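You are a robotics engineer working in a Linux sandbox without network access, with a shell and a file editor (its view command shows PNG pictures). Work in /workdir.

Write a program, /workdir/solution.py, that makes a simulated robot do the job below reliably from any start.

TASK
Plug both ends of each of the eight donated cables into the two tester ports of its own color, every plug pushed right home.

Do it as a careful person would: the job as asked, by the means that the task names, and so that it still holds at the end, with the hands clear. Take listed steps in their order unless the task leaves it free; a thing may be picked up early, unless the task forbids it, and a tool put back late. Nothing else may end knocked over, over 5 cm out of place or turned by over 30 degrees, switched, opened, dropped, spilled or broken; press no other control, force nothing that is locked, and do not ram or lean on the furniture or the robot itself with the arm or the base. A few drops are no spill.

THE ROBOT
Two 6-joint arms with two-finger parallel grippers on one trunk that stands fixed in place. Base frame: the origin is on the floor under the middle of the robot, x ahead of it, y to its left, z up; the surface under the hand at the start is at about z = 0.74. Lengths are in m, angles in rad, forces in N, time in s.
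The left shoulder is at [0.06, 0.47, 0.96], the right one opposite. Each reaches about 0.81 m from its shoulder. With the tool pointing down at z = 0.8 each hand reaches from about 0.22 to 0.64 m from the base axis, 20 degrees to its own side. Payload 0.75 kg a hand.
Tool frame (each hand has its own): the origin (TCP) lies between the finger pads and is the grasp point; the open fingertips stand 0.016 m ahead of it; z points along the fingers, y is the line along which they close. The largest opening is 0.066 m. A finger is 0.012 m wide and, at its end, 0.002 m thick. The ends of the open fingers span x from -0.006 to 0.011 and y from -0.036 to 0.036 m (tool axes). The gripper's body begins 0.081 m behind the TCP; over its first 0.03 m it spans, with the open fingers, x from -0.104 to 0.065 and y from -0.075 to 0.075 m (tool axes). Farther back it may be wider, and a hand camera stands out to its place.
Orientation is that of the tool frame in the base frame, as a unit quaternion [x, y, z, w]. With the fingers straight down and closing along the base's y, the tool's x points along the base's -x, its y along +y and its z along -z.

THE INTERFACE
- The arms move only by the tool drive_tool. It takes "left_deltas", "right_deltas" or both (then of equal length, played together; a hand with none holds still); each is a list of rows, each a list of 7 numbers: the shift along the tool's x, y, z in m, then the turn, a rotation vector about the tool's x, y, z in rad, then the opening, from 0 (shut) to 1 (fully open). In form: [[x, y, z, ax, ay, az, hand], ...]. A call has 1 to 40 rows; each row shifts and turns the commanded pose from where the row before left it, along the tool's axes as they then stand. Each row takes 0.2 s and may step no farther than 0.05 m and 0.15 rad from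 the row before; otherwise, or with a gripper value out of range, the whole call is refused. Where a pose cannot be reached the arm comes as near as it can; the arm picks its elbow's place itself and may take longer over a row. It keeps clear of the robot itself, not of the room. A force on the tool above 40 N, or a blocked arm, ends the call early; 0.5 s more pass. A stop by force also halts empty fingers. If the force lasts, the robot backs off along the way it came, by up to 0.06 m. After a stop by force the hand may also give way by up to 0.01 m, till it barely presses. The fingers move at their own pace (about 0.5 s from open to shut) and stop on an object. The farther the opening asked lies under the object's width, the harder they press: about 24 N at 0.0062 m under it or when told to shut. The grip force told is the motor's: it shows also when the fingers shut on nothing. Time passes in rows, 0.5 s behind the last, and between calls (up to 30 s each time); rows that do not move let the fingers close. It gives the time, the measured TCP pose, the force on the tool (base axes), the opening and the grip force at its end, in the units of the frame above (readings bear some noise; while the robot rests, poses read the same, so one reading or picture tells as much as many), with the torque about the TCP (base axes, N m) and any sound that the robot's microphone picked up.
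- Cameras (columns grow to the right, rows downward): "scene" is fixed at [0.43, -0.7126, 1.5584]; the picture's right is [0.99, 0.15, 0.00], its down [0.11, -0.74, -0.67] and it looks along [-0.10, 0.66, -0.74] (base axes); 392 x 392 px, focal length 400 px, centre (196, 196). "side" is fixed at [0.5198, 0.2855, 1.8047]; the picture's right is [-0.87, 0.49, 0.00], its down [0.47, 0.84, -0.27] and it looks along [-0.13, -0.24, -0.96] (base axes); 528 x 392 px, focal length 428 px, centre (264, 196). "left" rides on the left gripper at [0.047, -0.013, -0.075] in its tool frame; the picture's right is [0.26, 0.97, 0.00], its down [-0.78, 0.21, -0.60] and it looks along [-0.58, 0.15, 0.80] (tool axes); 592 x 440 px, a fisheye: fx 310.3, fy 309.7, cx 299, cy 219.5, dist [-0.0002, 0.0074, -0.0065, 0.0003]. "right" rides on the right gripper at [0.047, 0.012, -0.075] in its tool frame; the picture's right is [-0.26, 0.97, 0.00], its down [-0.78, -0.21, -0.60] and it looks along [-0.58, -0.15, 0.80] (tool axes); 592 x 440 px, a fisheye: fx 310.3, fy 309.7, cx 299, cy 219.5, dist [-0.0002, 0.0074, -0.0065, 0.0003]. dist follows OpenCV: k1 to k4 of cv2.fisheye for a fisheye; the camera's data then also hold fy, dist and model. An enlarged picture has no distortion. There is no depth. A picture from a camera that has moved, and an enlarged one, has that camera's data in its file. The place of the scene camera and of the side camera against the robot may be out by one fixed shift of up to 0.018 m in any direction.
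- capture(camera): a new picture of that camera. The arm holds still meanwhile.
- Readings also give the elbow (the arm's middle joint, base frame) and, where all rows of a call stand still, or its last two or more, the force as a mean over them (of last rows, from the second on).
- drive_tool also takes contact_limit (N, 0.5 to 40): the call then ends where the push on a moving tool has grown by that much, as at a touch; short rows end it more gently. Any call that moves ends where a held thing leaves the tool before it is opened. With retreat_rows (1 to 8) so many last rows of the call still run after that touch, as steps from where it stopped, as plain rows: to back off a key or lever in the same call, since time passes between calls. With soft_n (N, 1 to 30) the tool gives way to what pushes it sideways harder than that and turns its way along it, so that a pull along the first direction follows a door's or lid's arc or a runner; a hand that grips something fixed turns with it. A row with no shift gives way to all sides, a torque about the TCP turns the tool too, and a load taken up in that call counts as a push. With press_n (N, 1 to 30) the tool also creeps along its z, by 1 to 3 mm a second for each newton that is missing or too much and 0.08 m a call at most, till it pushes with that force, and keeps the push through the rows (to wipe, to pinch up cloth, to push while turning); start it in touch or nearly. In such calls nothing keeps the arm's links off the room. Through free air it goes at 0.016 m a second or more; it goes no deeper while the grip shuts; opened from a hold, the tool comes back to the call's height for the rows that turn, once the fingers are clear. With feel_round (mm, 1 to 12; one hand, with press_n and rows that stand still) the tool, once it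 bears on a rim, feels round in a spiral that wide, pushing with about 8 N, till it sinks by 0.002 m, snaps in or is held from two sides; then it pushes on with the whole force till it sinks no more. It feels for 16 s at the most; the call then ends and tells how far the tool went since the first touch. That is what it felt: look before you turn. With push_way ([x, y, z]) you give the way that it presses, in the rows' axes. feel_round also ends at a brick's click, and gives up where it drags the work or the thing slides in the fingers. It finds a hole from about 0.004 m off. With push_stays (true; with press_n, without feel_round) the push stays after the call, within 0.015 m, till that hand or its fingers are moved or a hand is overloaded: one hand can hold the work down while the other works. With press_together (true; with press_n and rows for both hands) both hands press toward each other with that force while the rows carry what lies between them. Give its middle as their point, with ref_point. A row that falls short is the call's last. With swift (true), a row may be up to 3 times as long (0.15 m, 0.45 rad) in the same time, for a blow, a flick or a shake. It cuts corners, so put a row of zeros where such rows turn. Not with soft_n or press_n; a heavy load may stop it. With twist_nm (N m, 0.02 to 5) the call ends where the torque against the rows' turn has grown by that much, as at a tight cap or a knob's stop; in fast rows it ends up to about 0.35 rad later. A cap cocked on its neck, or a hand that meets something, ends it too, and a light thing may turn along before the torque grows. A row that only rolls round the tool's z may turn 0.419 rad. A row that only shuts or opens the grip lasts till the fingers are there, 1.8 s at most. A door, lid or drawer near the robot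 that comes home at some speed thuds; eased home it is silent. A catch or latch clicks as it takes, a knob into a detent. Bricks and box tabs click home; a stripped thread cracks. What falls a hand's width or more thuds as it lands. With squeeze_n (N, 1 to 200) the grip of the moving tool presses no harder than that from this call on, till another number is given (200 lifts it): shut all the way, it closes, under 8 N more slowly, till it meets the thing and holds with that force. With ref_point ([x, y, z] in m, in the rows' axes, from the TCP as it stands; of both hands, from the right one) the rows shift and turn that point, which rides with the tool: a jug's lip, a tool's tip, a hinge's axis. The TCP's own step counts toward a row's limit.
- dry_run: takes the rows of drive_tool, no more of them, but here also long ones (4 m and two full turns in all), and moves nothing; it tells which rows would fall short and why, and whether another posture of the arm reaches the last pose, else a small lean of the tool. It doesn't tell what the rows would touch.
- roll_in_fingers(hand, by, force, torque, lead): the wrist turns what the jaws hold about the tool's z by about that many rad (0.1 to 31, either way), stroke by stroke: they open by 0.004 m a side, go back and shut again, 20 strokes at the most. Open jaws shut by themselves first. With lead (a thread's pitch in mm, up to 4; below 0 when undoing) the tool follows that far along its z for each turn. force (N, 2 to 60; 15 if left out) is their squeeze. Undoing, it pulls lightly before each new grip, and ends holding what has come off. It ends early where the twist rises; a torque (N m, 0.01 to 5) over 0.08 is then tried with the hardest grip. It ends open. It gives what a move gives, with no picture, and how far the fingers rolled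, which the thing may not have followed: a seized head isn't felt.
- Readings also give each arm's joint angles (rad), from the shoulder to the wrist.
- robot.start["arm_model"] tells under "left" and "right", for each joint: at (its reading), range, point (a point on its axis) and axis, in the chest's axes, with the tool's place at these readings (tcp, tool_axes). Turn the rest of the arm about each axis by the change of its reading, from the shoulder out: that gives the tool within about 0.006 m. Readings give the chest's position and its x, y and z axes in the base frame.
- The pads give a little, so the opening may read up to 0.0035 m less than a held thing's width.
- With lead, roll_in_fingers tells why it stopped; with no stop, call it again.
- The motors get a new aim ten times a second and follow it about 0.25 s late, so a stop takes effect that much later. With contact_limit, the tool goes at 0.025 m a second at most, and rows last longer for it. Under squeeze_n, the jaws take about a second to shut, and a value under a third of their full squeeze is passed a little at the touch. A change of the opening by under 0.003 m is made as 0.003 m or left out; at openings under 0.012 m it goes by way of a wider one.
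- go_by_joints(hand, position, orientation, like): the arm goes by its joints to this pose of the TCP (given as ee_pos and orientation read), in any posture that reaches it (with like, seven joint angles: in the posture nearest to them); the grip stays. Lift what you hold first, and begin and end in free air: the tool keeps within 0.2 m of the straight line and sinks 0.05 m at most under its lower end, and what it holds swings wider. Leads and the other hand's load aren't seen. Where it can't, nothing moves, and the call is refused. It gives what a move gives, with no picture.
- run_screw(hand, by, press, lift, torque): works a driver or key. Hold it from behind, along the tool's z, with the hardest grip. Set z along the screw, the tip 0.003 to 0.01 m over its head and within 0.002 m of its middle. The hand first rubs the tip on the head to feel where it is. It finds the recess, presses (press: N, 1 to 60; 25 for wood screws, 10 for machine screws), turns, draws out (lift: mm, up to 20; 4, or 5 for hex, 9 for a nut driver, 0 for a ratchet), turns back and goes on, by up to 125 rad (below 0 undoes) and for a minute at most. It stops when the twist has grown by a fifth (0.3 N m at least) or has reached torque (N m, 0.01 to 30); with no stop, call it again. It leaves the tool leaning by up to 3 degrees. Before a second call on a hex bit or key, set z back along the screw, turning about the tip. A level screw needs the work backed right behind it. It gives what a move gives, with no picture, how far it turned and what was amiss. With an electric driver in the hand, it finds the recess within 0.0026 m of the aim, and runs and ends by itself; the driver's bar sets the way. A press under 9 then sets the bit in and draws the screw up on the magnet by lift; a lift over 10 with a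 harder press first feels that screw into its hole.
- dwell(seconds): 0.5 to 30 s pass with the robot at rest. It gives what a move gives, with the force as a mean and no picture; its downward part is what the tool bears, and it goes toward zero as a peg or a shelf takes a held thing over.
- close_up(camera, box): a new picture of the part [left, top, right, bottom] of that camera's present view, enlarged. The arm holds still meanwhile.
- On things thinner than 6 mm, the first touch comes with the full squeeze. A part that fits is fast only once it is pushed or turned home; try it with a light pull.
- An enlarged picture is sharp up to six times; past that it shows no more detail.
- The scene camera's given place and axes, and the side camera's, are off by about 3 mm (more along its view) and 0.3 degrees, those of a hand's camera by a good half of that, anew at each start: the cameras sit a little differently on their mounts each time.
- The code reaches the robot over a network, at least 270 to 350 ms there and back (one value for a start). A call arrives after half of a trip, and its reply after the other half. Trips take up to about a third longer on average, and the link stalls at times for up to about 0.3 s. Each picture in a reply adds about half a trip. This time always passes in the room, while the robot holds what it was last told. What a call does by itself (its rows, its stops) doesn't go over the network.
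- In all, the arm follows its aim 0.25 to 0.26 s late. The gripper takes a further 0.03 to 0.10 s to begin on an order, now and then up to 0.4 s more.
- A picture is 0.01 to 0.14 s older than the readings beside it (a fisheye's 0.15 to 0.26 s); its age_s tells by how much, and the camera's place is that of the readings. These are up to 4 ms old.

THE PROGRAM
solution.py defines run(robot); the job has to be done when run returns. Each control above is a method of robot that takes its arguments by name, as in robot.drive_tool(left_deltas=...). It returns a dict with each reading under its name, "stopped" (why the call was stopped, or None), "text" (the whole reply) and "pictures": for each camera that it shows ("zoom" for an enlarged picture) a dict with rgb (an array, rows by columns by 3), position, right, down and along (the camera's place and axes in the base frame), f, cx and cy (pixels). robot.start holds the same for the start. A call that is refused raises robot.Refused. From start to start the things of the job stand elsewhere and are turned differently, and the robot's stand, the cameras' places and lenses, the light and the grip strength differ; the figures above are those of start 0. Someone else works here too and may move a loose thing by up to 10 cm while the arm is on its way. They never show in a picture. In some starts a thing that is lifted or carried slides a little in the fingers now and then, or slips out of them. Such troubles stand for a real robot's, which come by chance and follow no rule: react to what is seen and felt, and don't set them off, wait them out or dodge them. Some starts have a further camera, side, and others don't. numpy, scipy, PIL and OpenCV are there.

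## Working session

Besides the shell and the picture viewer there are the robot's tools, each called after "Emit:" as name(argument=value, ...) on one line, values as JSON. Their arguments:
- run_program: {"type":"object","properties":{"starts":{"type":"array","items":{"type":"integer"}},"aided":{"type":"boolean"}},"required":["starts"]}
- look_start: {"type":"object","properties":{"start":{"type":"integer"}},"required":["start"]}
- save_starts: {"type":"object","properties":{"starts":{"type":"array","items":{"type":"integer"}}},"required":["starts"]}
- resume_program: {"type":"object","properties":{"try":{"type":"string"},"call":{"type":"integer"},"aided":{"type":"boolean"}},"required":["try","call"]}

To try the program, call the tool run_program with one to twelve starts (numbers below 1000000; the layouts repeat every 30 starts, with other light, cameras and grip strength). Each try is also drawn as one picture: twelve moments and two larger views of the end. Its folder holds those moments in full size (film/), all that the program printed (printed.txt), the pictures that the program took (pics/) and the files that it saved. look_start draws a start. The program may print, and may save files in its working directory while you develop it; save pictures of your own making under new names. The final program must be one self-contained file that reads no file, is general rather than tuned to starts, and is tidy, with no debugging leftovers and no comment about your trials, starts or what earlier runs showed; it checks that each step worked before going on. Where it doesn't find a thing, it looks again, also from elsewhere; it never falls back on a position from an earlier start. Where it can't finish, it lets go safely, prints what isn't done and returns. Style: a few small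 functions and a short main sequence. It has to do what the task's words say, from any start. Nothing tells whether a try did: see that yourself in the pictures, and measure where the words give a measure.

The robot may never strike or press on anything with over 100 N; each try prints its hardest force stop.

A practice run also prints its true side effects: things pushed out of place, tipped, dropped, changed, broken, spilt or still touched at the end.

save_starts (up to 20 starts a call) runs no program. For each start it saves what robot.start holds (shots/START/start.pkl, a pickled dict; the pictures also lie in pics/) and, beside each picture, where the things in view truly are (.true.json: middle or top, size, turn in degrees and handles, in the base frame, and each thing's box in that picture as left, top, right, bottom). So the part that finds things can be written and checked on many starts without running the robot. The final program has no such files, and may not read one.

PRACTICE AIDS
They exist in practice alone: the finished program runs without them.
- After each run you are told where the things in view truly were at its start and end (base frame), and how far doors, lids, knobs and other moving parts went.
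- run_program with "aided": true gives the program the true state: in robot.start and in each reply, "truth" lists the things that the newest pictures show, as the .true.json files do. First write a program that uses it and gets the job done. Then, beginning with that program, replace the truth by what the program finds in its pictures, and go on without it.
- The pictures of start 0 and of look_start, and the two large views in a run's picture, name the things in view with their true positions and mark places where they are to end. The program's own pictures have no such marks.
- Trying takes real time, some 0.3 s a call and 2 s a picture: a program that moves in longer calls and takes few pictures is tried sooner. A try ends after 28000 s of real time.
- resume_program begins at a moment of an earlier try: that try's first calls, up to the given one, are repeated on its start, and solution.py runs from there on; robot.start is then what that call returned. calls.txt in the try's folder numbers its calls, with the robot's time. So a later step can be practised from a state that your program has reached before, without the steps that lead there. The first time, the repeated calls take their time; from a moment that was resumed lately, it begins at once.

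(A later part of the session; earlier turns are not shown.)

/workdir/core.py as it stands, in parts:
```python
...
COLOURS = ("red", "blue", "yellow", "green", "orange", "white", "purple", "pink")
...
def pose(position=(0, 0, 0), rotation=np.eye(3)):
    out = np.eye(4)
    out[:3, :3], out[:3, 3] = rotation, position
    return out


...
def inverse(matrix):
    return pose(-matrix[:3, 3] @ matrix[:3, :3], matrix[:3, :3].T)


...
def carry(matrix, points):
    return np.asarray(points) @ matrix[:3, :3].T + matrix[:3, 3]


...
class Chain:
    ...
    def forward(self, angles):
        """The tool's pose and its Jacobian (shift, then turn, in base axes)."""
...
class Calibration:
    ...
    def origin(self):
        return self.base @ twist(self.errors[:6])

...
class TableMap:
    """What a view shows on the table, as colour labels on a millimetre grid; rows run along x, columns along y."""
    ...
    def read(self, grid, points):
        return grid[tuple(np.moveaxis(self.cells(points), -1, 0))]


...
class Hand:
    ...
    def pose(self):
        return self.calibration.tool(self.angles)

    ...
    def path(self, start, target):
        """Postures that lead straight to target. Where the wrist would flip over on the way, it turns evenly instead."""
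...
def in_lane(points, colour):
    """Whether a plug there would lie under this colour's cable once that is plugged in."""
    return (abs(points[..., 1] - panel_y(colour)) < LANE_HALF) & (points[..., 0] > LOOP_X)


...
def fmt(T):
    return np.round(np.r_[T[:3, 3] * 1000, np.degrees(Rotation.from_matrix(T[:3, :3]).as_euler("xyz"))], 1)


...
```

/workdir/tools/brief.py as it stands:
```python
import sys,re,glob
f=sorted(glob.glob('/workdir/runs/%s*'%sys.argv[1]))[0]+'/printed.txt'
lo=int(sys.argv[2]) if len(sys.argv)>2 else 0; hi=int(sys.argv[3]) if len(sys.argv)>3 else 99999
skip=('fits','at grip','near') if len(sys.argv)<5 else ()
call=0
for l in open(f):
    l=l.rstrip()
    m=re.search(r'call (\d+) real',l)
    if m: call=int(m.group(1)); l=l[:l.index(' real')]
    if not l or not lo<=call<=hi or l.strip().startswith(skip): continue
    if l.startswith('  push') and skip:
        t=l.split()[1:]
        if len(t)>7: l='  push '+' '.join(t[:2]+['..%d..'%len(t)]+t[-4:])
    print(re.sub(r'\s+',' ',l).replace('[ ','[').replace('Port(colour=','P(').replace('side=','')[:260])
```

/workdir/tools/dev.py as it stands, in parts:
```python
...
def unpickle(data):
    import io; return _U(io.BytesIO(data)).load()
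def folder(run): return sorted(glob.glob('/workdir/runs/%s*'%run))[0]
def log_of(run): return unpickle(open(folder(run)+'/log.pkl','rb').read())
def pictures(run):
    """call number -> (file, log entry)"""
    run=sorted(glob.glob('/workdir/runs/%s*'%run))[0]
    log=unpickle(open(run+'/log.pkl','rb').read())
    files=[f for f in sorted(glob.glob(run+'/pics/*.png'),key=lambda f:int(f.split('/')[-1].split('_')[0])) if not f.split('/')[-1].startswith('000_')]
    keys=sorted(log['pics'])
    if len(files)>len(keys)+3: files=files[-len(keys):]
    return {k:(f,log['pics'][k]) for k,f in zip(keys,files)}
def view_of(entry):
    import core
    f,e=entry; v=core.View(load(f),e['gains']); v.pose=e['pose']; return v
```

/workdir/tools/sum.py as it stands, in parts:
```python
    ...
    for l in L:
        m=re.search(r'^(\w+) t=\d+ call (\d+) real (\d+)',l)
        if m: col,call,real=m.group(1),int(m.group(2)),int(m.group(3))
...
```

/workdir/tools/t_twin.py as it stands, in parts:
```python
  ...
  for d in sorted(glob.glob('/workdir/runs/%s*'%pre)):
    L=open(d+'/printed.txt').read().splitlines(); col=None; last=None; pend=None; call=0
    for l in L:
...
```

View /workdir/runs/032_start63/film.png

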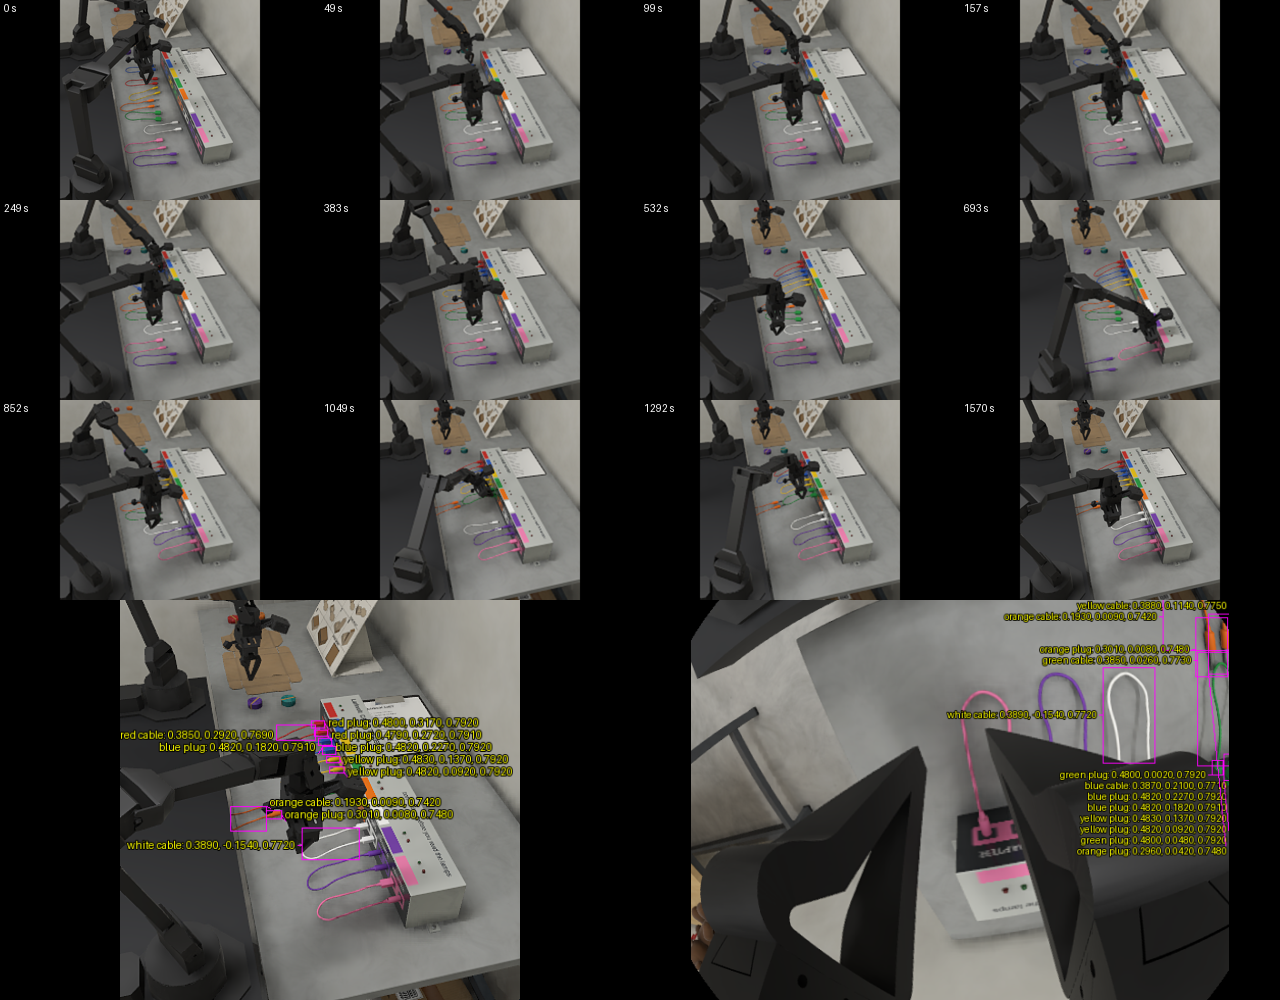

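```bash
cd /workdir && cat > /tmp/t18.py <<'E'
import sys; sys.path[:0]=['/workdir','/workdir/tools']
from dev import *
from core import *
import zlib, re
np.set_printoptions(precision=1,suppress=True,linewidth=200)
rows=[]; org=[]
for run in sorted(glob.glob('/workdir/runs/03[012]*')):
    run=run.split('/')[-1]
    f=sorted(glob.glob(folder(run)+'/state_*.z'),key=lambda f:int(f.split('_')[-1][:-2]))
    b=unpickle(zlib.decompress(open(f[len(f)//2],'rb').read()))
    H={h.side:h for h in b.hands}
    O={s:inverse(h.calibration.origin()) for s,h in H.items()}
    org.append([fmt(O[s]) for s in H])
    face=0.496 if np.mean([O[s][0,3] for s in O])<0.52 else 0.546
    for d in log_of(run)['drives']:
        T=pose([face,0,0.74])@d['pose']
        P=carry(T,[(0.068,y,-0.081) for y in (-0.02,0.02)]); p=P[np.argmin(P[:,0])]
        if p[0]<0.195 and p[2]<0.85:
            r=H[d['side']].chain.forward(d['angles'])[0]; q=carry(r,[0.068,0,-0.081])
            rows.append((run,d['call'],d['side'],1000*p,1000*q,d['wrench'][:3],fmt(T)[3:]))
org=np.array(org); print('origin x err',np.percentile((org[:,:,0]-496+25)%50-25,[0,5,50,95,100]),'z',np.percentile(org[:,:,2],[0,5,50,95,100]),'yaw',np.percentile(org[:,:,5],[0,5,50,95,100]))
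for r in sorted(rows,key=lambda r:max(r[3][0]-168,r[3][2]-825))[:70]: print(*r)
print(len(rows))
E
python3 /tmp/t18.py
```

```text
origin x err [-9.  -8.1  0.1  9.9 22.6] z [733.8 736.4 741.6 746.2 746.9] yaw [-2.7 -1.7  0.2  1.5  2.2]
032_start63 911 right [167.   32.  824.4] [191.3 -22.4 825.8] [ -4.  -16.4  30. ] [ 177.2   41.7 -171.6]
032_start63 811 right [166.5  32.5 824.5] [190.7 -21.8 826.1] [ -3.2 -15.   30.5] [ 177.5   42.1 -171.5]
032_start63 837 right [165.7  33.2 824.6] [190.  -21.  826.1] [ -4.2 -18.1  30. ] [ 177.2   41.9 -171.5]
032_start63 899 right [167.6  33.6 824.4] [191.9 -20.8 825.7] [ -5.2 -15.8  28.8] [ 176.9   42.  -172. ]
032_start63 812 right [167.4  34.2 824.6] [191.7 -20.1 826. ] [ -2.1 -12.3  28.5] [ 176.8   42.1 -172.2]
032_start63 825 right [167.5  34.6 824.6] [191.5 -19.8 826.1] [ -3.8 -17.6  27.8] [ 177.1   41.9 -172.4]
032_start63 898 right [166.   31.6 824.6] [190.3 -22.7 826.1] [ -4.2 -16.1  30.3] [ 177.4   41.7 -171.4]
032_start63 838 right [167.6  35.1 824.7] [191.9 -19.2 826. ] [ -2.6 -14.4  26.5] [ 176.7   41.9 -172.3]
032_start63 885 right [167.2  33.8 824.7] [191.3 -20.5 826.2] [ -4.1 -16.   29.7] [ 177.8   41.8 -171.2]
032_start63 983 right [165.6  34.4 824.8] [190.  -19.9 826. ] [ -3.9 -15.6  29.6] [ 176.7   42.3 -172. ]
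032_start63 984 right [167.2  36.5 824.8] [191.5 -17.8 825.9] [ -2.5 -12.8  25.7] [ 176.2   42.2 -172.9]
032_start63 824 right [166.1  33.1 824.8] [190.3 -21.2 826.4] [ -4.1 -16.7  30.3] [ 177.4   41.9 -171.6]
032_start63 971 right [167.5  34.4 824.8] [191.8 -19.9 826.1] [ -3.3 -14.1  27.2] [ 176.6   41.7 -172.2]
032_start63 924 right [165.8  33.7 824.9] [190.1 -20.6 826.2] [ -2.9 -13.9  28.4] [ 177.    42.1 -171.9]
032_start63 970 right [166.1  32.8 825. ] [190.4 -21.6 826.4] [ -4.3 -16.4  29.5] [ 177.3   41.7 -171.5]
032_start63 925 right [166.5  34.7 825.1] [190.9 -19.7 826.3] [ -3.6 -13.4  27.8] [ 176.6   42.1 -172.3]
032_start63 850 right [164.8  31.7 825.2] [189.2 -22.5 826.6] [ -4.5 -18.3  29.4] [ 177.    41.6 -171.5]
032_start63 851 right [166.3  33.1 825.3] [190.7 -21.1 826.6] [ -2.5 -12.3  27.3] [ 176.8   41.6 -171.9]
032_start63 886 right [168.4  35.5 824.8] [192.5 -18.8 826.1] [-1.8 -8.9 27.8] [ 177.1   41.8 -172. ]
032_start63 912 right [168.5  33.8 824.4] [192.8 -20.6 825.7] [ -3.4 -13.5  27.3] [ 176.6   41.7 -172.3]
032_start63 959 right [166.2  34.2 826.9] [191.4 -20.8 828. ] [1.9 0.4 2.4] [ 176.8   47.3 -172.7]
032_start63 996 right [166.5  34.4 827. ] [191.8 -20.4 828.2] [1.2 5.2 2.8] [ 176.6   47.1 -172.7]
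031_start48 908 left [171.7  -0.  832.4] [174.5  -7.3 835.1] [0.2 5.3 2.7] [171.7  14.8 153.9]
031_start48 909 left [170.8  -0.2 832.8] [173.7  -7.5 835.6] [ 0.5  7.8 -0.1] [171.4  14.6 153.9]
032_start63 573 right [176.2  39.  792.4] [193.9 -14.3 796.4] [-2.4 -7.3  4.4] [-179.4   30.1 -179.3]
032_start63 572 right [176.6  38.9 796.1] [194.2 -14.4 800.1] [ -4.3 -10.1   9.4] [-179.4   30.2 -179.4]
030_start52 260 left [177.8 137.5 825.1] [186.2  51.4 827. ] [ 0.4 -0.5  3. ] [ 179.1   25.1 -163.1]
031_start84 805 right [178.7  35.5 831.3] [183.3 -58.5 831.1] [-2.9 -6.5  2.7] [ 179.9   20.2 -178.2]
031_start86 811 right [177.8  45.9 836.2] [177.6  54.5 837.3] [ -1.6 -12.1   2.6] [-178.8   40.1 -178.7]
030_start54 565 right [179.3 -23.4 811.4] [ 198.9 -111.1  812.7] [-0.7  0.3  2.9] [ 179.9   35.2 -133.9]
030_start44 314 left [179.2 160.1 836.3] [185.   71.1 834.1] [-1.4  0.8  3. ] [ 179.3   20.  -175.7]
030_start52 262 left [179.7 136.7 822.7] [188.2  50.7 824.7] [-3.   6.7  3.3] [ 179.6   25.1 -162.6]
031_start84 806 right [180.   35.  832.3] [184.5 -59.  832.1] [-3.1 -6.3  2.6] [ 179.7   19.8 -178.7]
032_start96 796 right [180.7  47.7 832.2] [183.1 -45.  832.4] [-3.7 -7.6  2.8] [-179.8   20.1 -179.3]
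030_start44 317 left [180.8 158.1 832.1] [186.4  69.2 830. ] [-2.4  5.4  2.4] [ 179.4   20.  -175.9]
030_start42 580 right [180.8  27.4 837. ] [188.5  -9.5 843.7] [-4.1 -9.   2.9] [-179.4   15.  -153. ]
030_start44 316 left [180.9 158.4 830.6] [186.7  69.5 828.7] [-2.6  6.3  3.4] [-179.8   20.1 -175.3]
032_start96 797 right [181.1  49.1 832.2] [183.3 -43.6 832.3] [-4.  -8.4  2.8] [-180.    19.7 -179.7]
031_start84 804 right [181.1  37.9 832.3] [185.6 -56.1 832.2] [-3.  -6.1  3.6] [-179.9   20.1 -178.4]
032_start96 794 right [180.4  47.4 838.2] [182.7 -45.3 838.4] [1.4 1.  3.1] [-179.6   20.2 -179.5]
032_start60 762 right [181.2  34.3 826.5] [184.8  -6.9 833.4] [-0.3 -0.7  3.5] [-179.8   25.  -169.6]
030_start44 315 left [181.3 156.6 829.5] [187.   67.6 827.6] [-2.5  5.8  3.5] [-180.    20.2 -175.5]
031_start87 827 right [180.7   3.7 838.7] [181.9 -42.5 841.8] [0.5 1.2 2.9] [179.9  20.1 176.2]
030_start42 597 right [181.7  47.3 831.5] [189.2   9.6 837.8] [ -3.8 -10.    2.7] [ 180.    20.1 -155.8]
031_start84 803 right [178.   35.5 838.8] [182.5 -58.4 838.8] [0.8 0.1 2.5] [-179.6   19.9 -178.2]
030_start52 261 left [182.  137.8 817.6] [190.5  51.7 819.6] [-1.9  7.1  3.4] [ 179.7   25.2 -162.6]
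030_start49 598 right [ 182.  -142.9  833.1] [ 194.  -128.1  833.4] [-3.  -5.6  4.4] [ 179.9    7.  -142.2]
030_start36 184 left [182.1 295.6 829.1] [190.5 211.6 827.3] [ 0.8 -1.5  3.8] [ 179.8   25.3 -145.8]
030_start42 596 right [182.2  46.4 832. ] [189.7   8.7 838.4] [ -4.6 -11.    2.7] [-179.9   20.  -155.6]
032_start62 805 right [179.1  35.6 839.2] [185.4  41.1 844.5] [ -1.4 -10.7   2.3] [-178.7   40.2 -178.4]
031_start87 830 right [182.4   5.5 832. ] [183.7 -40.7 835. ] [-2.3 -7.2  2.5] [179.9  19.9 175.8]
030_start54 568 right [182.5 -19.8 803.6] [ 202.  -107.7  805. ] [-2.4 -5.7  3.5] [-180.    35.1 -134.6]
030_start54 567 right [182.6 -19.3 803.6] [ 201.9 -107.3  804.9] [-1.1 -4.1  4.2] [ 179.9   34.8 -135. ]
031_start87 829 right [182.6   5.  831.7] [183.9 -41.1 834.7] [-2.5 -7.2  2.7] [-179.9   19.9  175.8]
032_start60 765 right [182.7  37.4 822.9] [186.3  -3.9 829.8] [-2.2 -7.8  2.7] [-179.7   25.  -169.8]
030_start57 189 left [182.7 286.9 838.8] [201.6 204.  836.4] [ 0.5 -0.9  3.7] [-179.9   20.  -132.8]
030_start42 595 right [179.9  44.9 839.8] [187.2   7.1 846.2] [-0.1  0.5  3.3] [-179.8   19.9 -155.9]
030_start49 599 right [ 182.8 -142.5  832.7] [ 194.8 -127.7  833. ] [-1.6 -2.5  1.1] [ 179.9    7.4 -142.3]
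032_start96 795 right [182.9  48.6 830.5] [185.3 -44.1 830.5] [-3.  -8.1  3.7] [ 179.8   20.3 -179.4]
030_start54 566 right [183.  -18.1 804.9] [ 202.6 -105.8  806.2] [-1.4 -3.4  3.8] [ 179.7   35.5 -134. ]
032_start60 764 right [183.   37.4 822.7] [186.6  -3.8 829.5] [-2.6 -7.9  3.1] [ 179.7   24.9 -170. ]
030_start42 582 right [181.1  29.4 840.1] [188.7  -7.6 846.7] [-2.9 -9.9  2.3] [-179.9   15.3 -153.3]
030_start52 1042 right [ 181.5 -212.4  840.1] [ 197.5 -299.3  842.7] [ 0.  -1.2  8.7] [ 179.9   -0.4 -138. ]
030_start57 570 right [182.6  46.7 840.3] [187.4 -38.9 844.5] [-0.4  1.8  2.9] [-179.9   20.3 -162.5]
030_start52 1041 right [ 181.6 -212.7  840.3] [ 197.6 -299.6  842.9] [-0.2 -1.1  3. ] [ 179.9   -0.4 -138. ]
030_start57 572 right [183.8  47.2 831.8] [188.5 -38.2 835.9] [-3.2 -7.4  3.1] [ 179.7   20.  -162.6]
030_start42 598 right [183.8  47.5 831.2] [191.4   9.8 837.5] [ -3.9 -10.7   1.8] [ 179.9   20.1 -155.8]
030_start42 581 right [183.1  27.9 840.9] [190.8  -9.  847.4] [-5.  -9.3  2.8] [ 179.6   14.6 -153.5]
030_start42 412 right [ 183.9 -119.7  825.1] [ 185.9 -117.9  830.4] [1.6 0.8 2.9] [-180.    15.   179.7]
030_start42 411 right [ 184.2 -119.7  825.4] [ 186.1 -118.   830.7] [0.6 0.3 3.3] [-179.8   15.   179.8]
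326
```

```bash
cd /workdir && python3 tools/brief.py 032_start96 440 760 | cut -c1-200; echo ======; python3 tools/brief.py 032_start69 520 740 | cut -c1-200; cat tools/maps.py
```

```text
pink t=713 call 453
 port 1 [0.3 0.2 -0.3 0. -1.1 -0.2] share 0.30
 port -1 [-0.3 0.1 -0.5 -0. -2.8 -0.2] share 0.28
purple t=715 call 456
 survey 2 whi(-104 -164 0) whi(-112 -120 -7) pur(-199 -279 15) pur(-210 -358 0)
 inspect barrel [-201.2 -279. 6.4 -0. -0. 13.1] share 0.92
 to [-135. -200. 0.] right tilt -10 skew 0
 width 11.6 of 12.8 along -2.0 gaps [12. 12.]
purple t=744 call 471
 survey 2 whi(-106 -163 0) whi(-112 -120 -7) pur(-135 -200 0) pur(-208 -351 -45)
 inspect barrel [-136.7 -199.5 6.4 0. -0. 0.8] share 0.91
 insert P(6, 1) right effort 26 tilt 20 roll 0
 width 11.2 of 12.8 along -2.0 gaps [12. 12.]
 measure [1. 0.6 0.2 -0. 0.1 -0. ] share 0.28
 measure [0.6 -0.1 0.3 0. 0.7 -0. ] share 0.28
 push 0.0,0.4,-0.1@0/9 1.1,0.5,0.2@0/8 ..15.. 5.8,0.8,-0.2@14/26 6.1,0.9,-0.2@16/25 11.1,1.0,2.7@17/24 SNAP
purple t=804 call 512
 survey 2 whi(-106 -163 0) whi(-113 -120 -7) pur(-200 -350 -97)
 inspect barrel [-201. -348.2 6.4 0. 0. -97.1] share 0.91
 insert P(6, -1) right effort 26 tilt 20 roll 0
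 width 11.2 of 12.8 along -2.0 gaps [12. 12.]
 measure [0.2 0.3 0.1 -0. 0. -0. ] share 0.25
 measure [0.3 0.2 0.2 -0. 0.2 -0. ] share 0.28
 push 0.5,0.8,0.3@0/7 1.8,0.9,0.4@0/11 ..12.. 6.5,0.8,-0.0@8/17 7.7,0.5,-0.3@9/18 9.9,0.8,-0.1@9/18 SNAP
purple t=873 call 554
 port 1 [0.5 0.3 0. -0. -0.8 -0.5] share 0.28
 port -1 [0.1 0.2 -0.4 -0. -2.4 -0. ] share 0.28
green t=874 call 557
 survey 2 gre(-51 -64 0) gre(-45 -109 0) ora(-95 72 -7) ora(-103 28 0) whi(-112 -124 -15)
 clear orange
 inspect large jack [-99.1 73.6 7.4 -0. -0. -5.2] share 0.93
 to [-215. 70. 0.] left tilt 14 skew 0
 width 13.4 of 14.7 along -2.0 gaps [12. 12.]
green t=911 call 574
 survey 2 gre(-52 -64 0) gre(-46 -109 0) ora(-200 75 7) ora(-181 34 15) whi(-113 -124 -15)
 clear orange
 inspect large jack [-185.5 33.7 7.4 0. -0. 12.3] share 0.93
 to [-215. 30. 0.] right tilt 14 skew 0
 width 13.4 of 14.7 along -2.0 gaps [12. 12.]
green t=942 call 590
 survey 2 gre(-52 -64 0) gre(-45 -109 0) ora(-210 28 0) ora(-200 74 7) whi(-111 -124 -15)
 inspect video [-54.9 -63.2 5.9 -0. -0. 0.8] share 0.96
 insert P(3, 1) right effort 37 tilt 45 roll 0
 width 19.7 of 21.0 along -2.0 gaps [12. 12.]
 measure [0.7 0.4 0.3 0. -0.3 -0. ] share 0.55
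 measure [-0. -0.2 0.1 -0. -0.5 0. ] share 0.53
 push 0.9,1.4,-0.2@0/4 1.0,1.5,-0.2@0/11 ..16.. 5.8,1.1,-0.1@17/24 5.9,1.2,-0.2@19/23 9.1,1.0,0.1@21/18 SNAP
green t=1010 call 631
 survey 2 gre(-37 -112 -45) ora(-210 28 0) ora(-200 75 7) whi(-120 -148 -45) whi(-96 -80 -45)
 missed by 13 636
 inspect video [-42.5 -108.6 5.9 -0. -0. -37.2] share 0.89
 insert P(3, -1) right effort 31 tilt 45 roll 0
 width 19.7 of 21.0 along -2.0 gaps [12. 12.]
 measure [0.4 0.3 0.1 -0. -0.4 0. ] share 0.43
 measure [-0.1 0. -0.4 0. -0.3 -0. ] share 0.55
 push -0.2,0.6,-0.5@0/9 0.9,1.8,0.0@0/11 ..13.. 5.4,1.1,0.1@10/19 5.7,1.3,0.1@11/17 9.0,0.8,0.1@13/17 SNAP
green t=1072 call 670
 port 1 [0.6 0.2 -0.5 0. -1.4 -0.2] share 0.33
 port -1 [0.1 -0.2 0. -0. -0.1 0.4] share 0.33
white t=1075 call 673
 survey 3 ora(-211 28 0) whi(-123 -127 -52) whi(-53 -1 -7)
 inspect USB-C [-123.4 -125.1 5.1 0. -0. -51.1] share 0.94
 insert P(5, -1) right effort 26 tilt 20 roll 0
 width 12.8 of 14.0 along -2.0 gaps [12. 12.]
 measure [-0. 0.3 0.1 -0. -0.3 0. ] share 0.36
 measure [-0.2 -0.1 -0.3 -0. -0.3 -0. ] share 0.36
 push -1.3,0.7,-0.8@0/8 -1.3,0.7,-0.8@0/9 ..10.. 1.9,0.7,-1.0@6/16 2.5,0.6,-0.7@8/17 4.9,0.9,-0.7@9/14 SNAP
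white t=1148 call 720
 survey 3 ora(-211 28 0) whi(-37 -2 22)
 inspect USB-C [-42. -2.7 7.9 -0.1 13.3 17.3] share 0.88
 to [-135. -110. 0.] right tilt 40 skew 0
 width 12.8 of 14.0 along -2.0 gaps [12. 12.]
white t=1186 call 737
 survey 2 ora(-209 29 0) whi(-91 -96 -67)
 inspect USB-C [-94. -93.5 9.7 -48.1 -4.6 -69.5] share 0.84
 inspect USB-C [-94.2 -93.4 9.9 131.4 -4.4 -69.4] share 0.87
 SETBACK the plug is out of reach
white t=1199 call 747
 port 1 [-1.7 -0. 0.2 0. 0.8 0. ] share 0.00
 port -1 [-0.5 1.2 -0.9 -0. -3. -3. ] share 0.32
 survey 2 ora(-210 29 0) whi(-92 -95 -67)
 inspect USB-C [-94.2 -93.6 9.5 -48. -4.7 -69.5] share 0.83
 inspect USB-C [-94.3 -93.4 9.7 131.7 -4.3 -69.4] share 0.87
 SETBACK the plug is out of reach
white t=1218 call 760
 port 1 [-1.5 0. -0. 0. -0. -0.1] share 0.00
 port -1 [-0.3 1.2 -0.9 -0. -3.1 -2.9] share 0.32
 survey 2 ora(-209 29 0) whi(-92 -95 -67)
 inspect USB-C [-94.2 -93.4 9.5 -48.1 -4.5 -69.5] share 0.83
 inspect USB-C [-94.3 -93.6 9.4 -47.9 -4.7 -69.4] share 0.86
 SETBACK the plug is out of reach
======
purple t=846 call 538
 survey 2 gre(-93 -53 7) whi(-81 -154 -15) whi(-94 -102 -15) pur(-187 -144 75)
 inspect barrel [-188.7 -146.7 6.4 0. -0. 77.1] share 0.91
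 insert P(6, 1) right effort 28 tilt 25 roll 0
 width 11.7 of 12.8 along -2.0 gaps [12. 12.]
 measure [-0.1 0.8 0.1 -0. -0.2 -0. ] share 0.28
 measure [0.1 -0.4 0.4 0. -0.2 0. ] share 0.29
 push -0.4,0.4,-0.6@0/11 0.7,0.6,-0.6@0/12 ..16.. 5.9,1.2,-0.7@15/31 6.1,1.2,-0.7@17/28 9.1,0.9,-0.1@19/26 SNAP
purple t=914 call 580
 port 1 [-0.8 0.2 -0.6 0. -3.2 -0.2] share 0.28
 port -1 [0.3 0.1 -0. -0. -1.2 -0.4] share 0.27
green t=915 call 583
 survey 2 gre(-94 -54 7) gre(-94 -18 7) ora(-100 31 22) ora(-121 72 22) whi(-80 -110 -22)
 clear orange
 inspect large jack [-125.3 71.3 7.4 0. -0. 19.8] share 0.92
 to [-215. 70. 0.] left tilt 14 skew 0
 width 13.6 of 14.7 along -2.0 gaps [12. 12.]
green t=945 call 598
 survey 2 gre(-93 -54 7) gre(-95 -18 7) ora(-208 71 7) ora(-186 25 7) whi(-80 -110 -22)
 clear orange
 inspect large jack [-189. 25.9 7.4 -0. -0. 10. ] share 0.93
 to [-215. 30. 0.] left tilt 14 skew 0
 width 13.4 of 14.7 along -2.0 gaps [12. 12.]
green t=971 call 614
 survey 2 gre(-94 -54 7) gre(-94 -18 7) ora(-208 70 7) ora(-208 32 7) whi(-80 -110 -22)
 missed by 8 619
 inspect video [-96.3 -18.7 5.2 -0.4 -1.3 3.1] share 0.84
 insert P(3, 1) left effort 31 tilt 45 roll 0
 width 19.7 of 21.0 along -2.0 gaps [12. 12.]
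 measure [0.3 0.4 0.6 0.1 0.5 -0. ] share 0.53
 measure [-0.3 0.2 0.3 0. 0. -0. ] share 0.54
 push 0.8,-0.4,0.3@0/11 1.1,-0.6,0.1@0/14 ..12.. 6.1,0.9,-0.2@9/17 8.3,0.9,-0.0@10/17 9.9,0.9,-0.2@9/19 SNAP
green t=1029 call 652
 survey 4 gre(-62 -66 -37) ora(-208 32 7) ora(-208 70 7) whi(-104 -136 -52) whi(-72 -97 -52)
 inspect video [-65.2 -64.7 5.9 0. -0. -38.4] share 0.95
 insert P(3, -1) left effort 34 tilt 45 roll 0
 width 19.7 of 21.0 along -2.0 gaps [12. 12.]
 measure [0.6 0.7 -0. -0. -0.2 0. ] share 0.46
 measure [0.1 -0.4 -0.2 0. -0.5 0. ] share 0.53
 push 0.4,0.1,1.1@0/5 1.0,-0.3,0.8@0/9 ..15.. 5.6,0.7,0.5@15/27 7.6,1.1,0.6@17/26 9.9,0.9,0.5@16/29 SNAP
green t=1111 call 699
 port 1 [0.7 0.7 -0.3 0. -1.3 0. ] share 0.32
 port -1 [0.7 0.5 0.2 -0. 0.2 -0.2] share 0.37
white t=1114 call 702
 survey 2 ora(-214 40 15) whi(-115 -105 -67) whi(-69 -80 112)
 spread
 inspect USB-C [-68.8 -79.8 7.4 -7.9 14. -64.2] share 0.77
 to [-125. -70. 0.] right tilt 40 skew 45
 width 0.0 of 14.0 along -2.0 gaps [12. 12.]
 SETBACK the fingers missed the plug
white t=1145 call 717
 port 1 [-1.1 0. -0. 0. -0. -0. ] share 0.00
 port -1 [-1.1 0.3 0.1 -0. 0.6 -1. ] share 0.00
 survey 2 ora(-214 40 15) whi(-114 -116 -67) whi(-41 -83 -45)
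 spread
 inspect USB-C [-45.3 -81.1 8.7 43.3 2.6 -47.9] share 0.88
 SETBACK the plug is out of reach
white t=1157 call 727
 port 1 [-1.7 0. -0. 0. -0.1 -0. ] share 0.00
 port -1 [-1.7 0.1 -0.1 0. -0.4 -0.1] share 0.00
 survey 2 ora(-213 40 15) whi(-114 -116 -67) whi(-40 -83 -45)
 spread
 inspect USB-C [-45.6 -81. 8.6 43.4 2.7 -47.8] share 0.88
 SETBACK the plug is out of reach
white t=1170 call 737
 port 1 [-1.3 0.1 -0. 0. -0. -0.2] share 0.00
 port -1 [-1.2 0.1 -0. 0. -0.1 -0.4] share 0.00
 survey 2 ora(-214 40 15) whi(-114 -116 -67) whi(-41 -83 -45)
 inspect USB-C [-115.6 -113.1 5.1 0. -0. -69.5] share 0.90
 insert P(5, -1) right effort 34 tilt 20 roll 0
 width 12.9 of 14.0 along -2.0 gaps [12. 12.]
 measure [-0.2 -0.1 0.5 0.1 -0.1 -0. ] share 0.36
 measure [-0.6 0. -0.3 0.1 0.8 -0. ] share 0.36
 push -0.8,0.1,-0.2@0/13 -0.0,0.1,-0.2@0/15 ..11.. 2.3,1.0,-0.2@9/27 4.4,0.8,-0.1@11/22 6.0,0.8,0.2@10/27 SNAP
"""usage: maps.py run calls [y0 y1] [cols] -> v/a.png: top views of full pictures"""
import sys; sys.path[:0]=['/workdir','/workdir/tools']
from dev import *
import core
P=pictures(sys.argv[1]); want=set()
for part in sys.argv[2].split(','):
    a=[int(x) for x in part.split('-')]; want|=set(range(a[0],a[-1]+1))
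y0,y1=(float(sys.argv[3]),float(sys.argv[4])) if len(sys.argv)>4 else (-450,450)
cols=int(sys.argv[5]) if len(sys.argv)>5 else 3
ims=[]; last=-9
for n,(f,e) in P.items():
    if n in want and e['kind']=='look' and abs(e['tool'][2,3]-0.19)<0.015 and e['tool'][0,3]<-0.235:
        v=view_of((f,e)); x,y=np.meshgrid(np.arange(20,-380,-1.)/1000,np.arange(y1,y0,-1.)/1000,indexing='ij')
        im=v.sample(v.project(np.dstack([x,y,0*x+0.004]))); im=(np.clip(im/np.percentile(im,99.5),0,1)*255).astype(np.uint8)
        for yy in range(int(np.ceil(y0/100))*100,int(y1),100): cv2.putText(im,str(yy),(int(y1-yy)-10,395),0,0.35,(0,255,255),1); cv2.line(im,(int(y1-yy),380),(int(y1-yy),386),(0,255,255))
        for xx in (100,200,300): cv2.line(im,(0,20+xx),(6,20+xx),(0,255,255))
        cv2.putText(im,str(n),(3,15),0,0.5,(0,255,255),1); ims.append(im)
save(grid(ims,cols),"v/a.png",float(sys.argv[6]) if len(sys.argv)>6 else 0.7); print(len(ims))
```

```bash
cd /workdir && python3 tools/maps.py 032_start96 555-750 -260 140 4 1.0 && cp v/a.png v/b.png && python3 tools/maps.py 032_start69 580-860 -260 140 4 1.0 && python3 tools/brief.py 032_start69 740 830 | cut -c1-200
```

```text
7
12
white t=1236 call 777
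 survey 4 ora(-213 40 15) whi(-16 -102 -82)
 inspect USB-C [-14.6 -110.9 10.2 1.7 20.5 -56.7] share 0.83
 to [-135. -110. 0.] right tilt 40 skew 45
 missed by 9 791
 width 12.9 of 14.0 along -2.0 gaps [12. 12.]
white t=1282 call 799
 survey 2 ora(-214 40 15) whi(-62 -128 -22)
 inspect USB-C [-63.1 -127.3 10.9 4. 22.6 -12.1] share 0.68
 inspect USB-C [-62.5 -127.8 10. 4. 22.2 -12.1] share 0.75
 to [-135. -110. 0.] right tilt 40 skew 0
 width 2.4 of 14.0 along -2.0 gaps [12. 12.]
white t=1312 call 817
 survey 2 ora(-214 40 15) whi(-123 -105 -37)
 inspect USB-C [-124.9 -104.8 8.1 1.2 14.9 -36.9] share 0.88
 insert P(5, 1) right effort 31 tilt 45 roll 0
 width 12.8 of 14.0 along -2.0 gaps [12. 12.]
 measure [0.2 -0.1 0.5 -0. -0.2 -0. ] share 0.45
 measure [-0.4 -0.3 -0.3 -0. 0.4 0. ] share 0.39
 push -1.0,1.7,0.2@0/12 -0.6,1.7,0.4@0/13 ..12.. 2.9,0.3,0.3@7/14 3.4,0.4,0.3@8/20 4.9,0.4,0.2@9/19 SNAP
```

View /workdir/v/b.png

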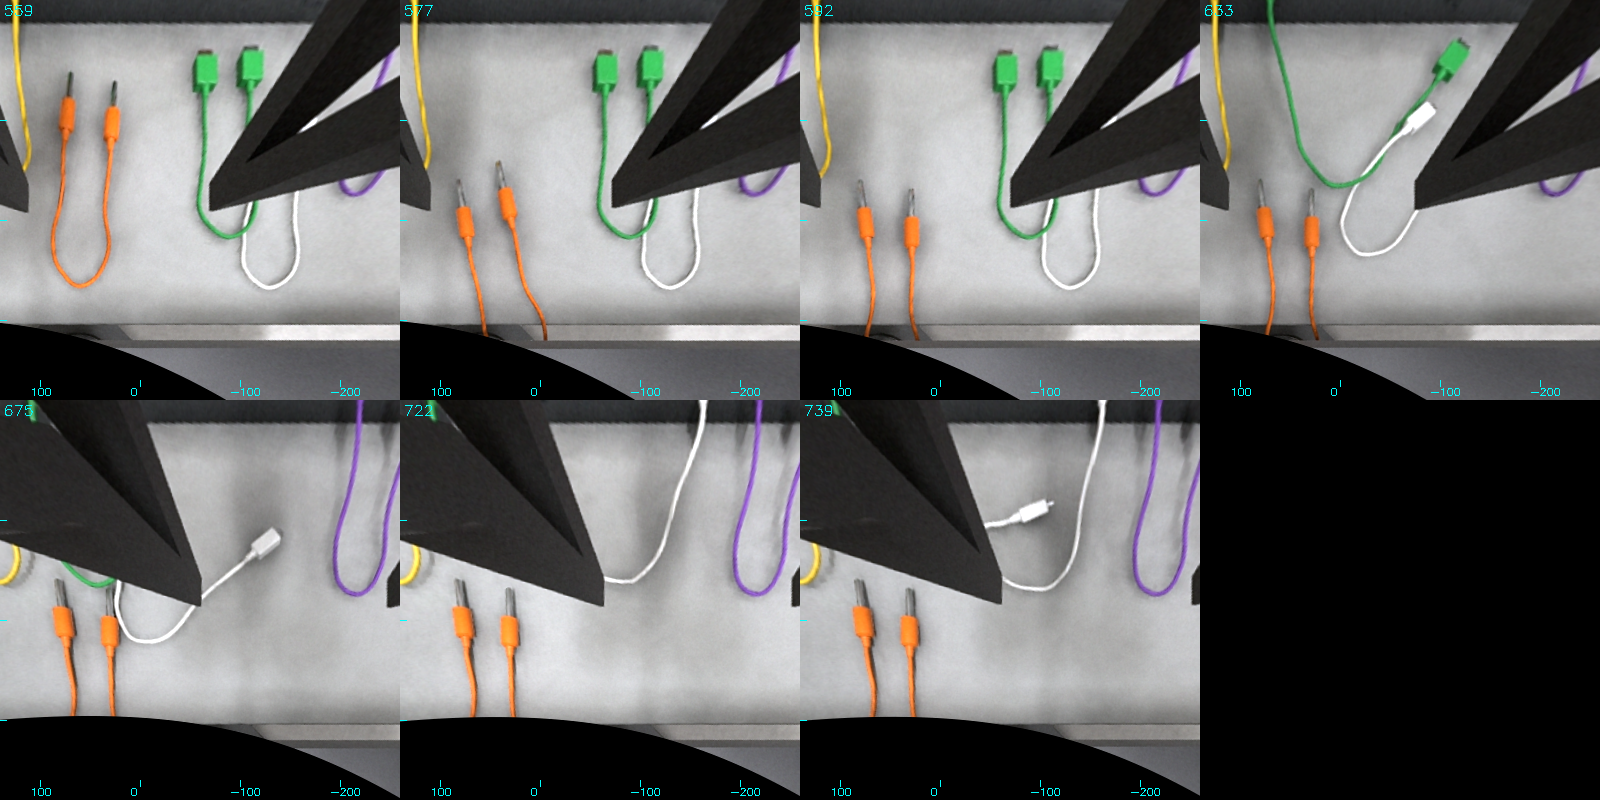

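View /workdir/v/a.png

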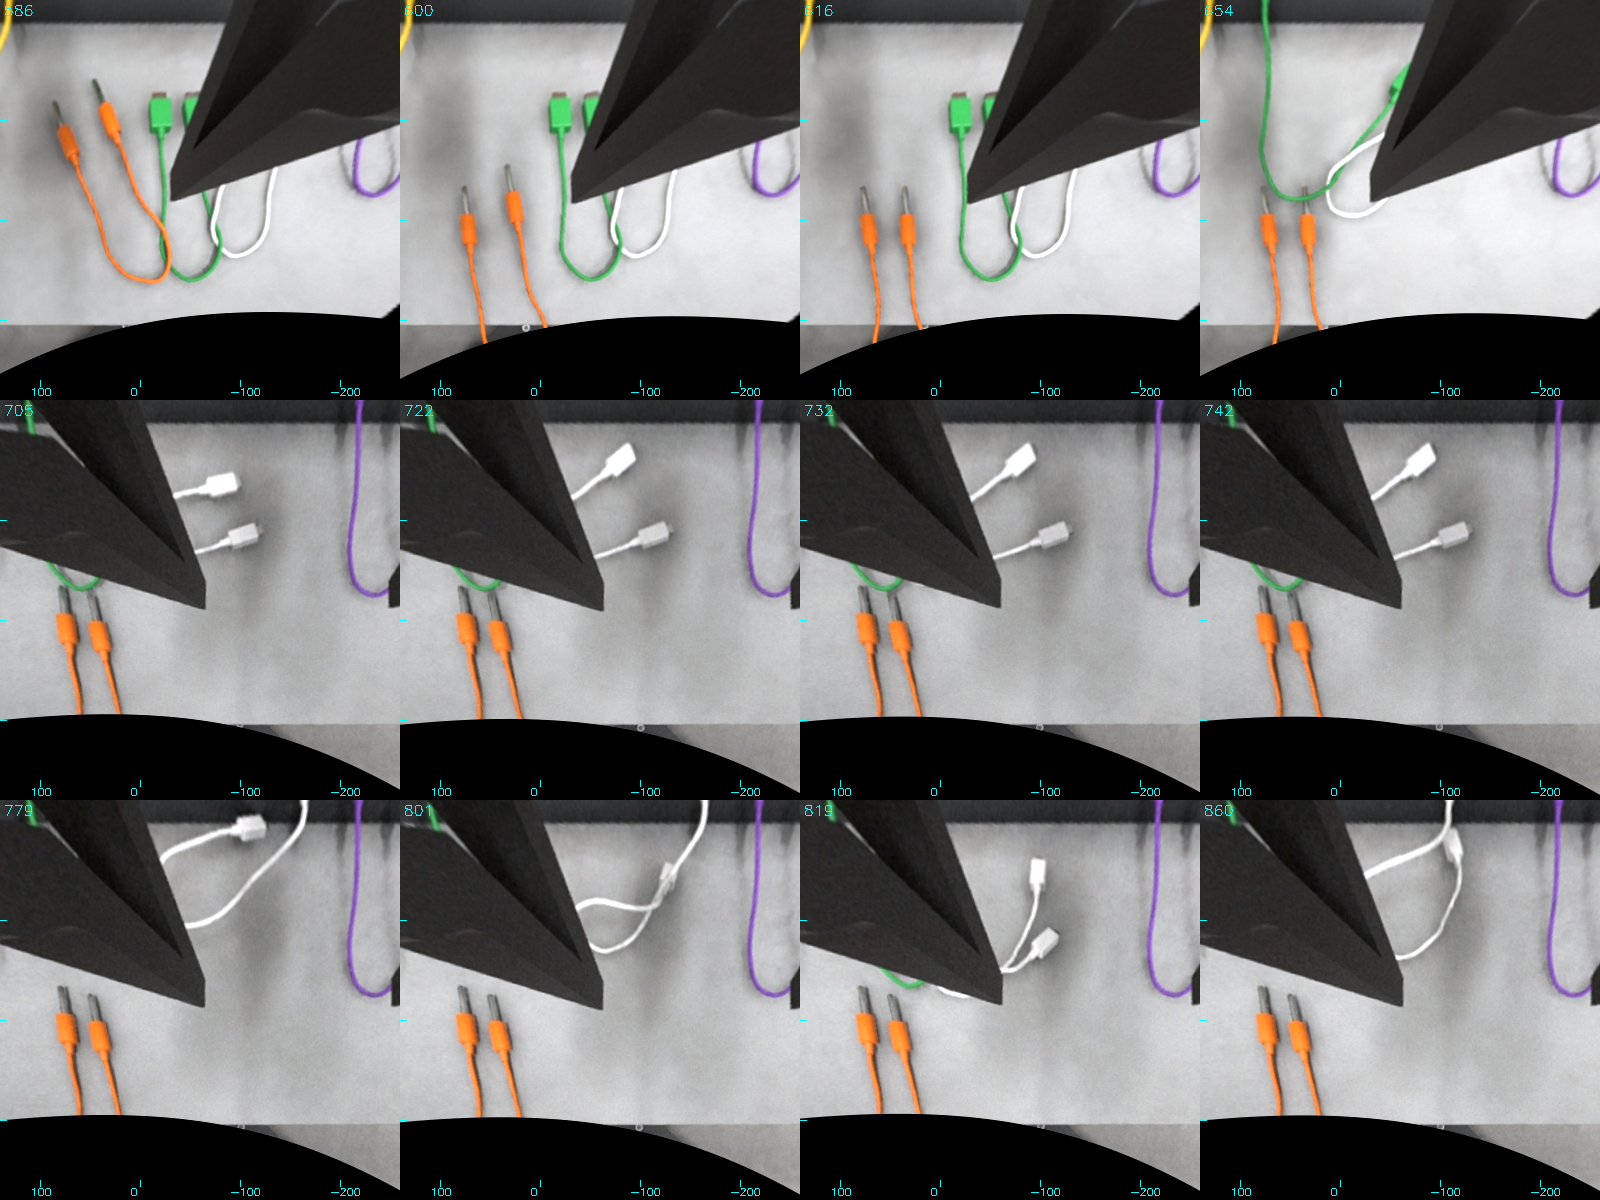

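```bash
cd /workdir && cat > /tmp/t19.py <<'E'
import sys; sys.path[:0]=['/workdir','/workdir/tools']
from dev import *
from core import *
import zlib, re
np.set_printoptions(precision=1,suppress=True,linewidth=200)
out=[]; ims=[]; sh=[]
for run in sorted(glob.glob('/workdir/runs/03[012]*')):
    name=run.split('/')[-1]
    P=pictures(name); L=open(run+'/printed.txt').read().splitlines()
    marks=[(COLOURS.index(m.group(1)),int(m.group(2))) for m in (re.search(r'^(\w+) t=\d+ call (\d+) real',l) for l in L) if m]
    done=set()
    for (c,n),(_,n2) in zip(marks,marks[1:]):
        b=unpickle(zlib.decompress(open(run+'/state_%d.z'%n,'rb').read()))
        if n==marks[0][1] or n==marks[len(marks)//2][1]:
            S=[carry(h.calibration.origin(),h.chain.points[0]) for h in b.hands]; S0=[h.chain.points[0] for h in b.hands]
            sh.append(np.r_[1000*(np.mean(S0,0)-np.mean(S,0)),np.degrees(np.arctan2(-(S[0]-S[1])[0],(S[0]-S[1])[1]))])
        shut={p.colour for p in b.filled}
        if c in shut or c in done: continue
        done.add(c)
        far=[a for a in shut if a!=c and abs(a-c)<=2]
        views=[view_of(P[k]) for k in range(n+1,n2+1) if k in P and P[k][1]['kind']=='look' and abs(P[k][1]['tool'][2,3]-0.19)<0.015]
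        if not far or not views: continue
        T=[TableMap(v) for v in views]
        pts=np.mgrid[-0.19:-0.02:0.001,-0.4:0.4:0.001].reshape(2,-1).T
        for a in far:
            q=pts[in_lane(pts,a)]
            cnt=[int((t.read(t.labels,q)==c).sum()) for t in T]
            out.append((max(cnt),name,n,COLOURS[c],COLOURS[a],abs(a-c),cnt))
for o in sorted(out,reverse=True):
    if o[0]>60: print(*o)
print(len(out))
sh=np.array(sh); sh[:,:2]=(sh[:,:2]-[496,-25]+25)%50-25
print(np.percentile(sh,[0,5,50,95,100],axis=0))
E
python3 /tmp/t19.py
```

```text
1134 031_start46 765 orange green 1 [187, 1134]
1112 032_start38 497 purple pink 1 [1034, 1033, 1112, 1033]
1028 030_start42 230 yellow blue 1 [974, 1028]
924 030_start35 257 yellow blue 1 [884, 924]
885 031_start47 420 purple pink 1 [831, 885]
875 030_start56 724 white orange 1 [875, 863]
863 031_start74 691 white green 2 [0, 863]
855 032_start69 702 white green 2 [0, 855]
822 031_start55 141 blue red 1 [822, 788]
817 032_start59 134 blue red 1 [733, 817]
773 031_start87 142 yellow red 2 [149, 773]
746 031_start81 414 purple pink 1 [733, 746]
734 030_start52 647 white orange 1 [463, 734]
708 032_start96 673 white green 2 [70, 386, 708]
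682 032_start61 136 blue red 1 [682, 676]
671 030_start56 724 white green 2 [0, 671]
638 032_start58 500 purple pink 1 [638, 586]
617 031_start66 161 blue red 1 [617, 560]
579 030_start51 809 pink purple 1 [579, 551]
561 032_start70 128 blue red 1 [510, 561]
532 030_start42 230 yellow red 2 [31, 532]
505 031_start48 817 orange yellow 2 [499, 505]
492 032_start71 236 yellow blue 1 [492, 430]
475 031_start53 121 blue red 1 [475, 418]
472 031_start66 814 white green 2 [100, 472]
430 031_start47 128 blue red 1 [430, 360]
417 032_start96 137 blue red 1 [417, 409]
406 032_start60 134 blue red 1 [406, 376]
401 031_start46 222 yellow blue 1 [401, 349]
323 031_start53 741 white purple 1 [323, 216]
322 031_start48 236 blue red 1 [322, 311]
321 032_start64 132 blue red 1 [321, 279]
303 032_start58 130 blue red 1 [303, 277]
301 031_start47 679 white purple 1 [264, 301]
297 031_start84 158 blue red 1 [297, 283]
295 032_start71 148 blue red 1 [295, 195]
288 031_start87 742 white purple 1 [288, 268]
280 031_start86 686 green white 2 [166, 280]
279 031_start87 138 blue red 1 [279, 277]
268 030_start39 616 white green 2 [78, 268]
257 032_start38 745 white purple 1 [219, 257]
256 032_start69 702 white purple 1 [256, 13]
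250 030_start52 139 blue red 1 [250, 199]
240 032_start38 135 blue red 1 [240, 181]
240 030_start52 647 white green 2 [106, 240]
228 030_start35 135 blue red 1 [228, 201]
226 031_start66 530 purple pink 1 [226, 204]
225 031_start50 130 blue red 1 [225, 178]
217 031_start46 135 blue red 1 [217, 178]
210 031_start46 659 white purple 1 [193, 210]
198 032_start61 216 yellow blue 1 [198, 183]
182 032_start64 753 orange green 1 [130, 182]
179 031_start50 757 orange green 1 [179, 0]
177 031_start81 613 white purple 1 [177, 171]
176 031_start84 573 white purple 1 [171, 176]
164 031_start50 220 yellow blue 1 [164, 154]
156 031_start53 220 yellow blue 1 [156, 147]
146 032_start63 115 blue red 1 [142, 146]
142 030_start39 616 white orange 1 [68, 142]
134 030_start36 726 white green 2 [134, 101]
126 030_start57 267 yellow blue 1 [126, 119]
119 031_start74 141 blue red 1 [119, 88]
117 030_start37 129 blue red 1 [112, 68, 66, 117, 63, 0]
109 032_start63 674 white purple 1 [109, 87]
107 030_start35 935 pink purple 1 [107, 88]
102 032_start62 708 white purple 1 [102, 88]
95 031_start66 814 white purple 1 [0, 95]
93 030_start44 709 white green 2 [0, 0, 93, 0, 0, 0]
89 032_start71 769 white purple 1 [89, 22]
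87 031_start84 573 white pink 2 [87, 0]
83 030_start51 451 orange yellow 2 [83, 0]
78 030_start44 709 white orange 1 [0, 13, 78, 0, 0, 0]
77 030_start37 259 yellow blue 1 [77, 66]
75 030_start49 863 pink white 2 [75, 51]
70 030_start49 863 pink purple 1 [70, 43]
64 031_start53 741 white pink 2 [64, 0]
63 032_start71 769 white pink 2 [63, 0]
453
[[ -9.    1.7 738.9  -1.1]
 [ -6.4   2.4 739.7  -0.6]
 [  0.5   5.  741.3   0. ]
 [  5.5   6.9 743.4   0.7]
 [  7.    7.3 745.3   1.1]]
```

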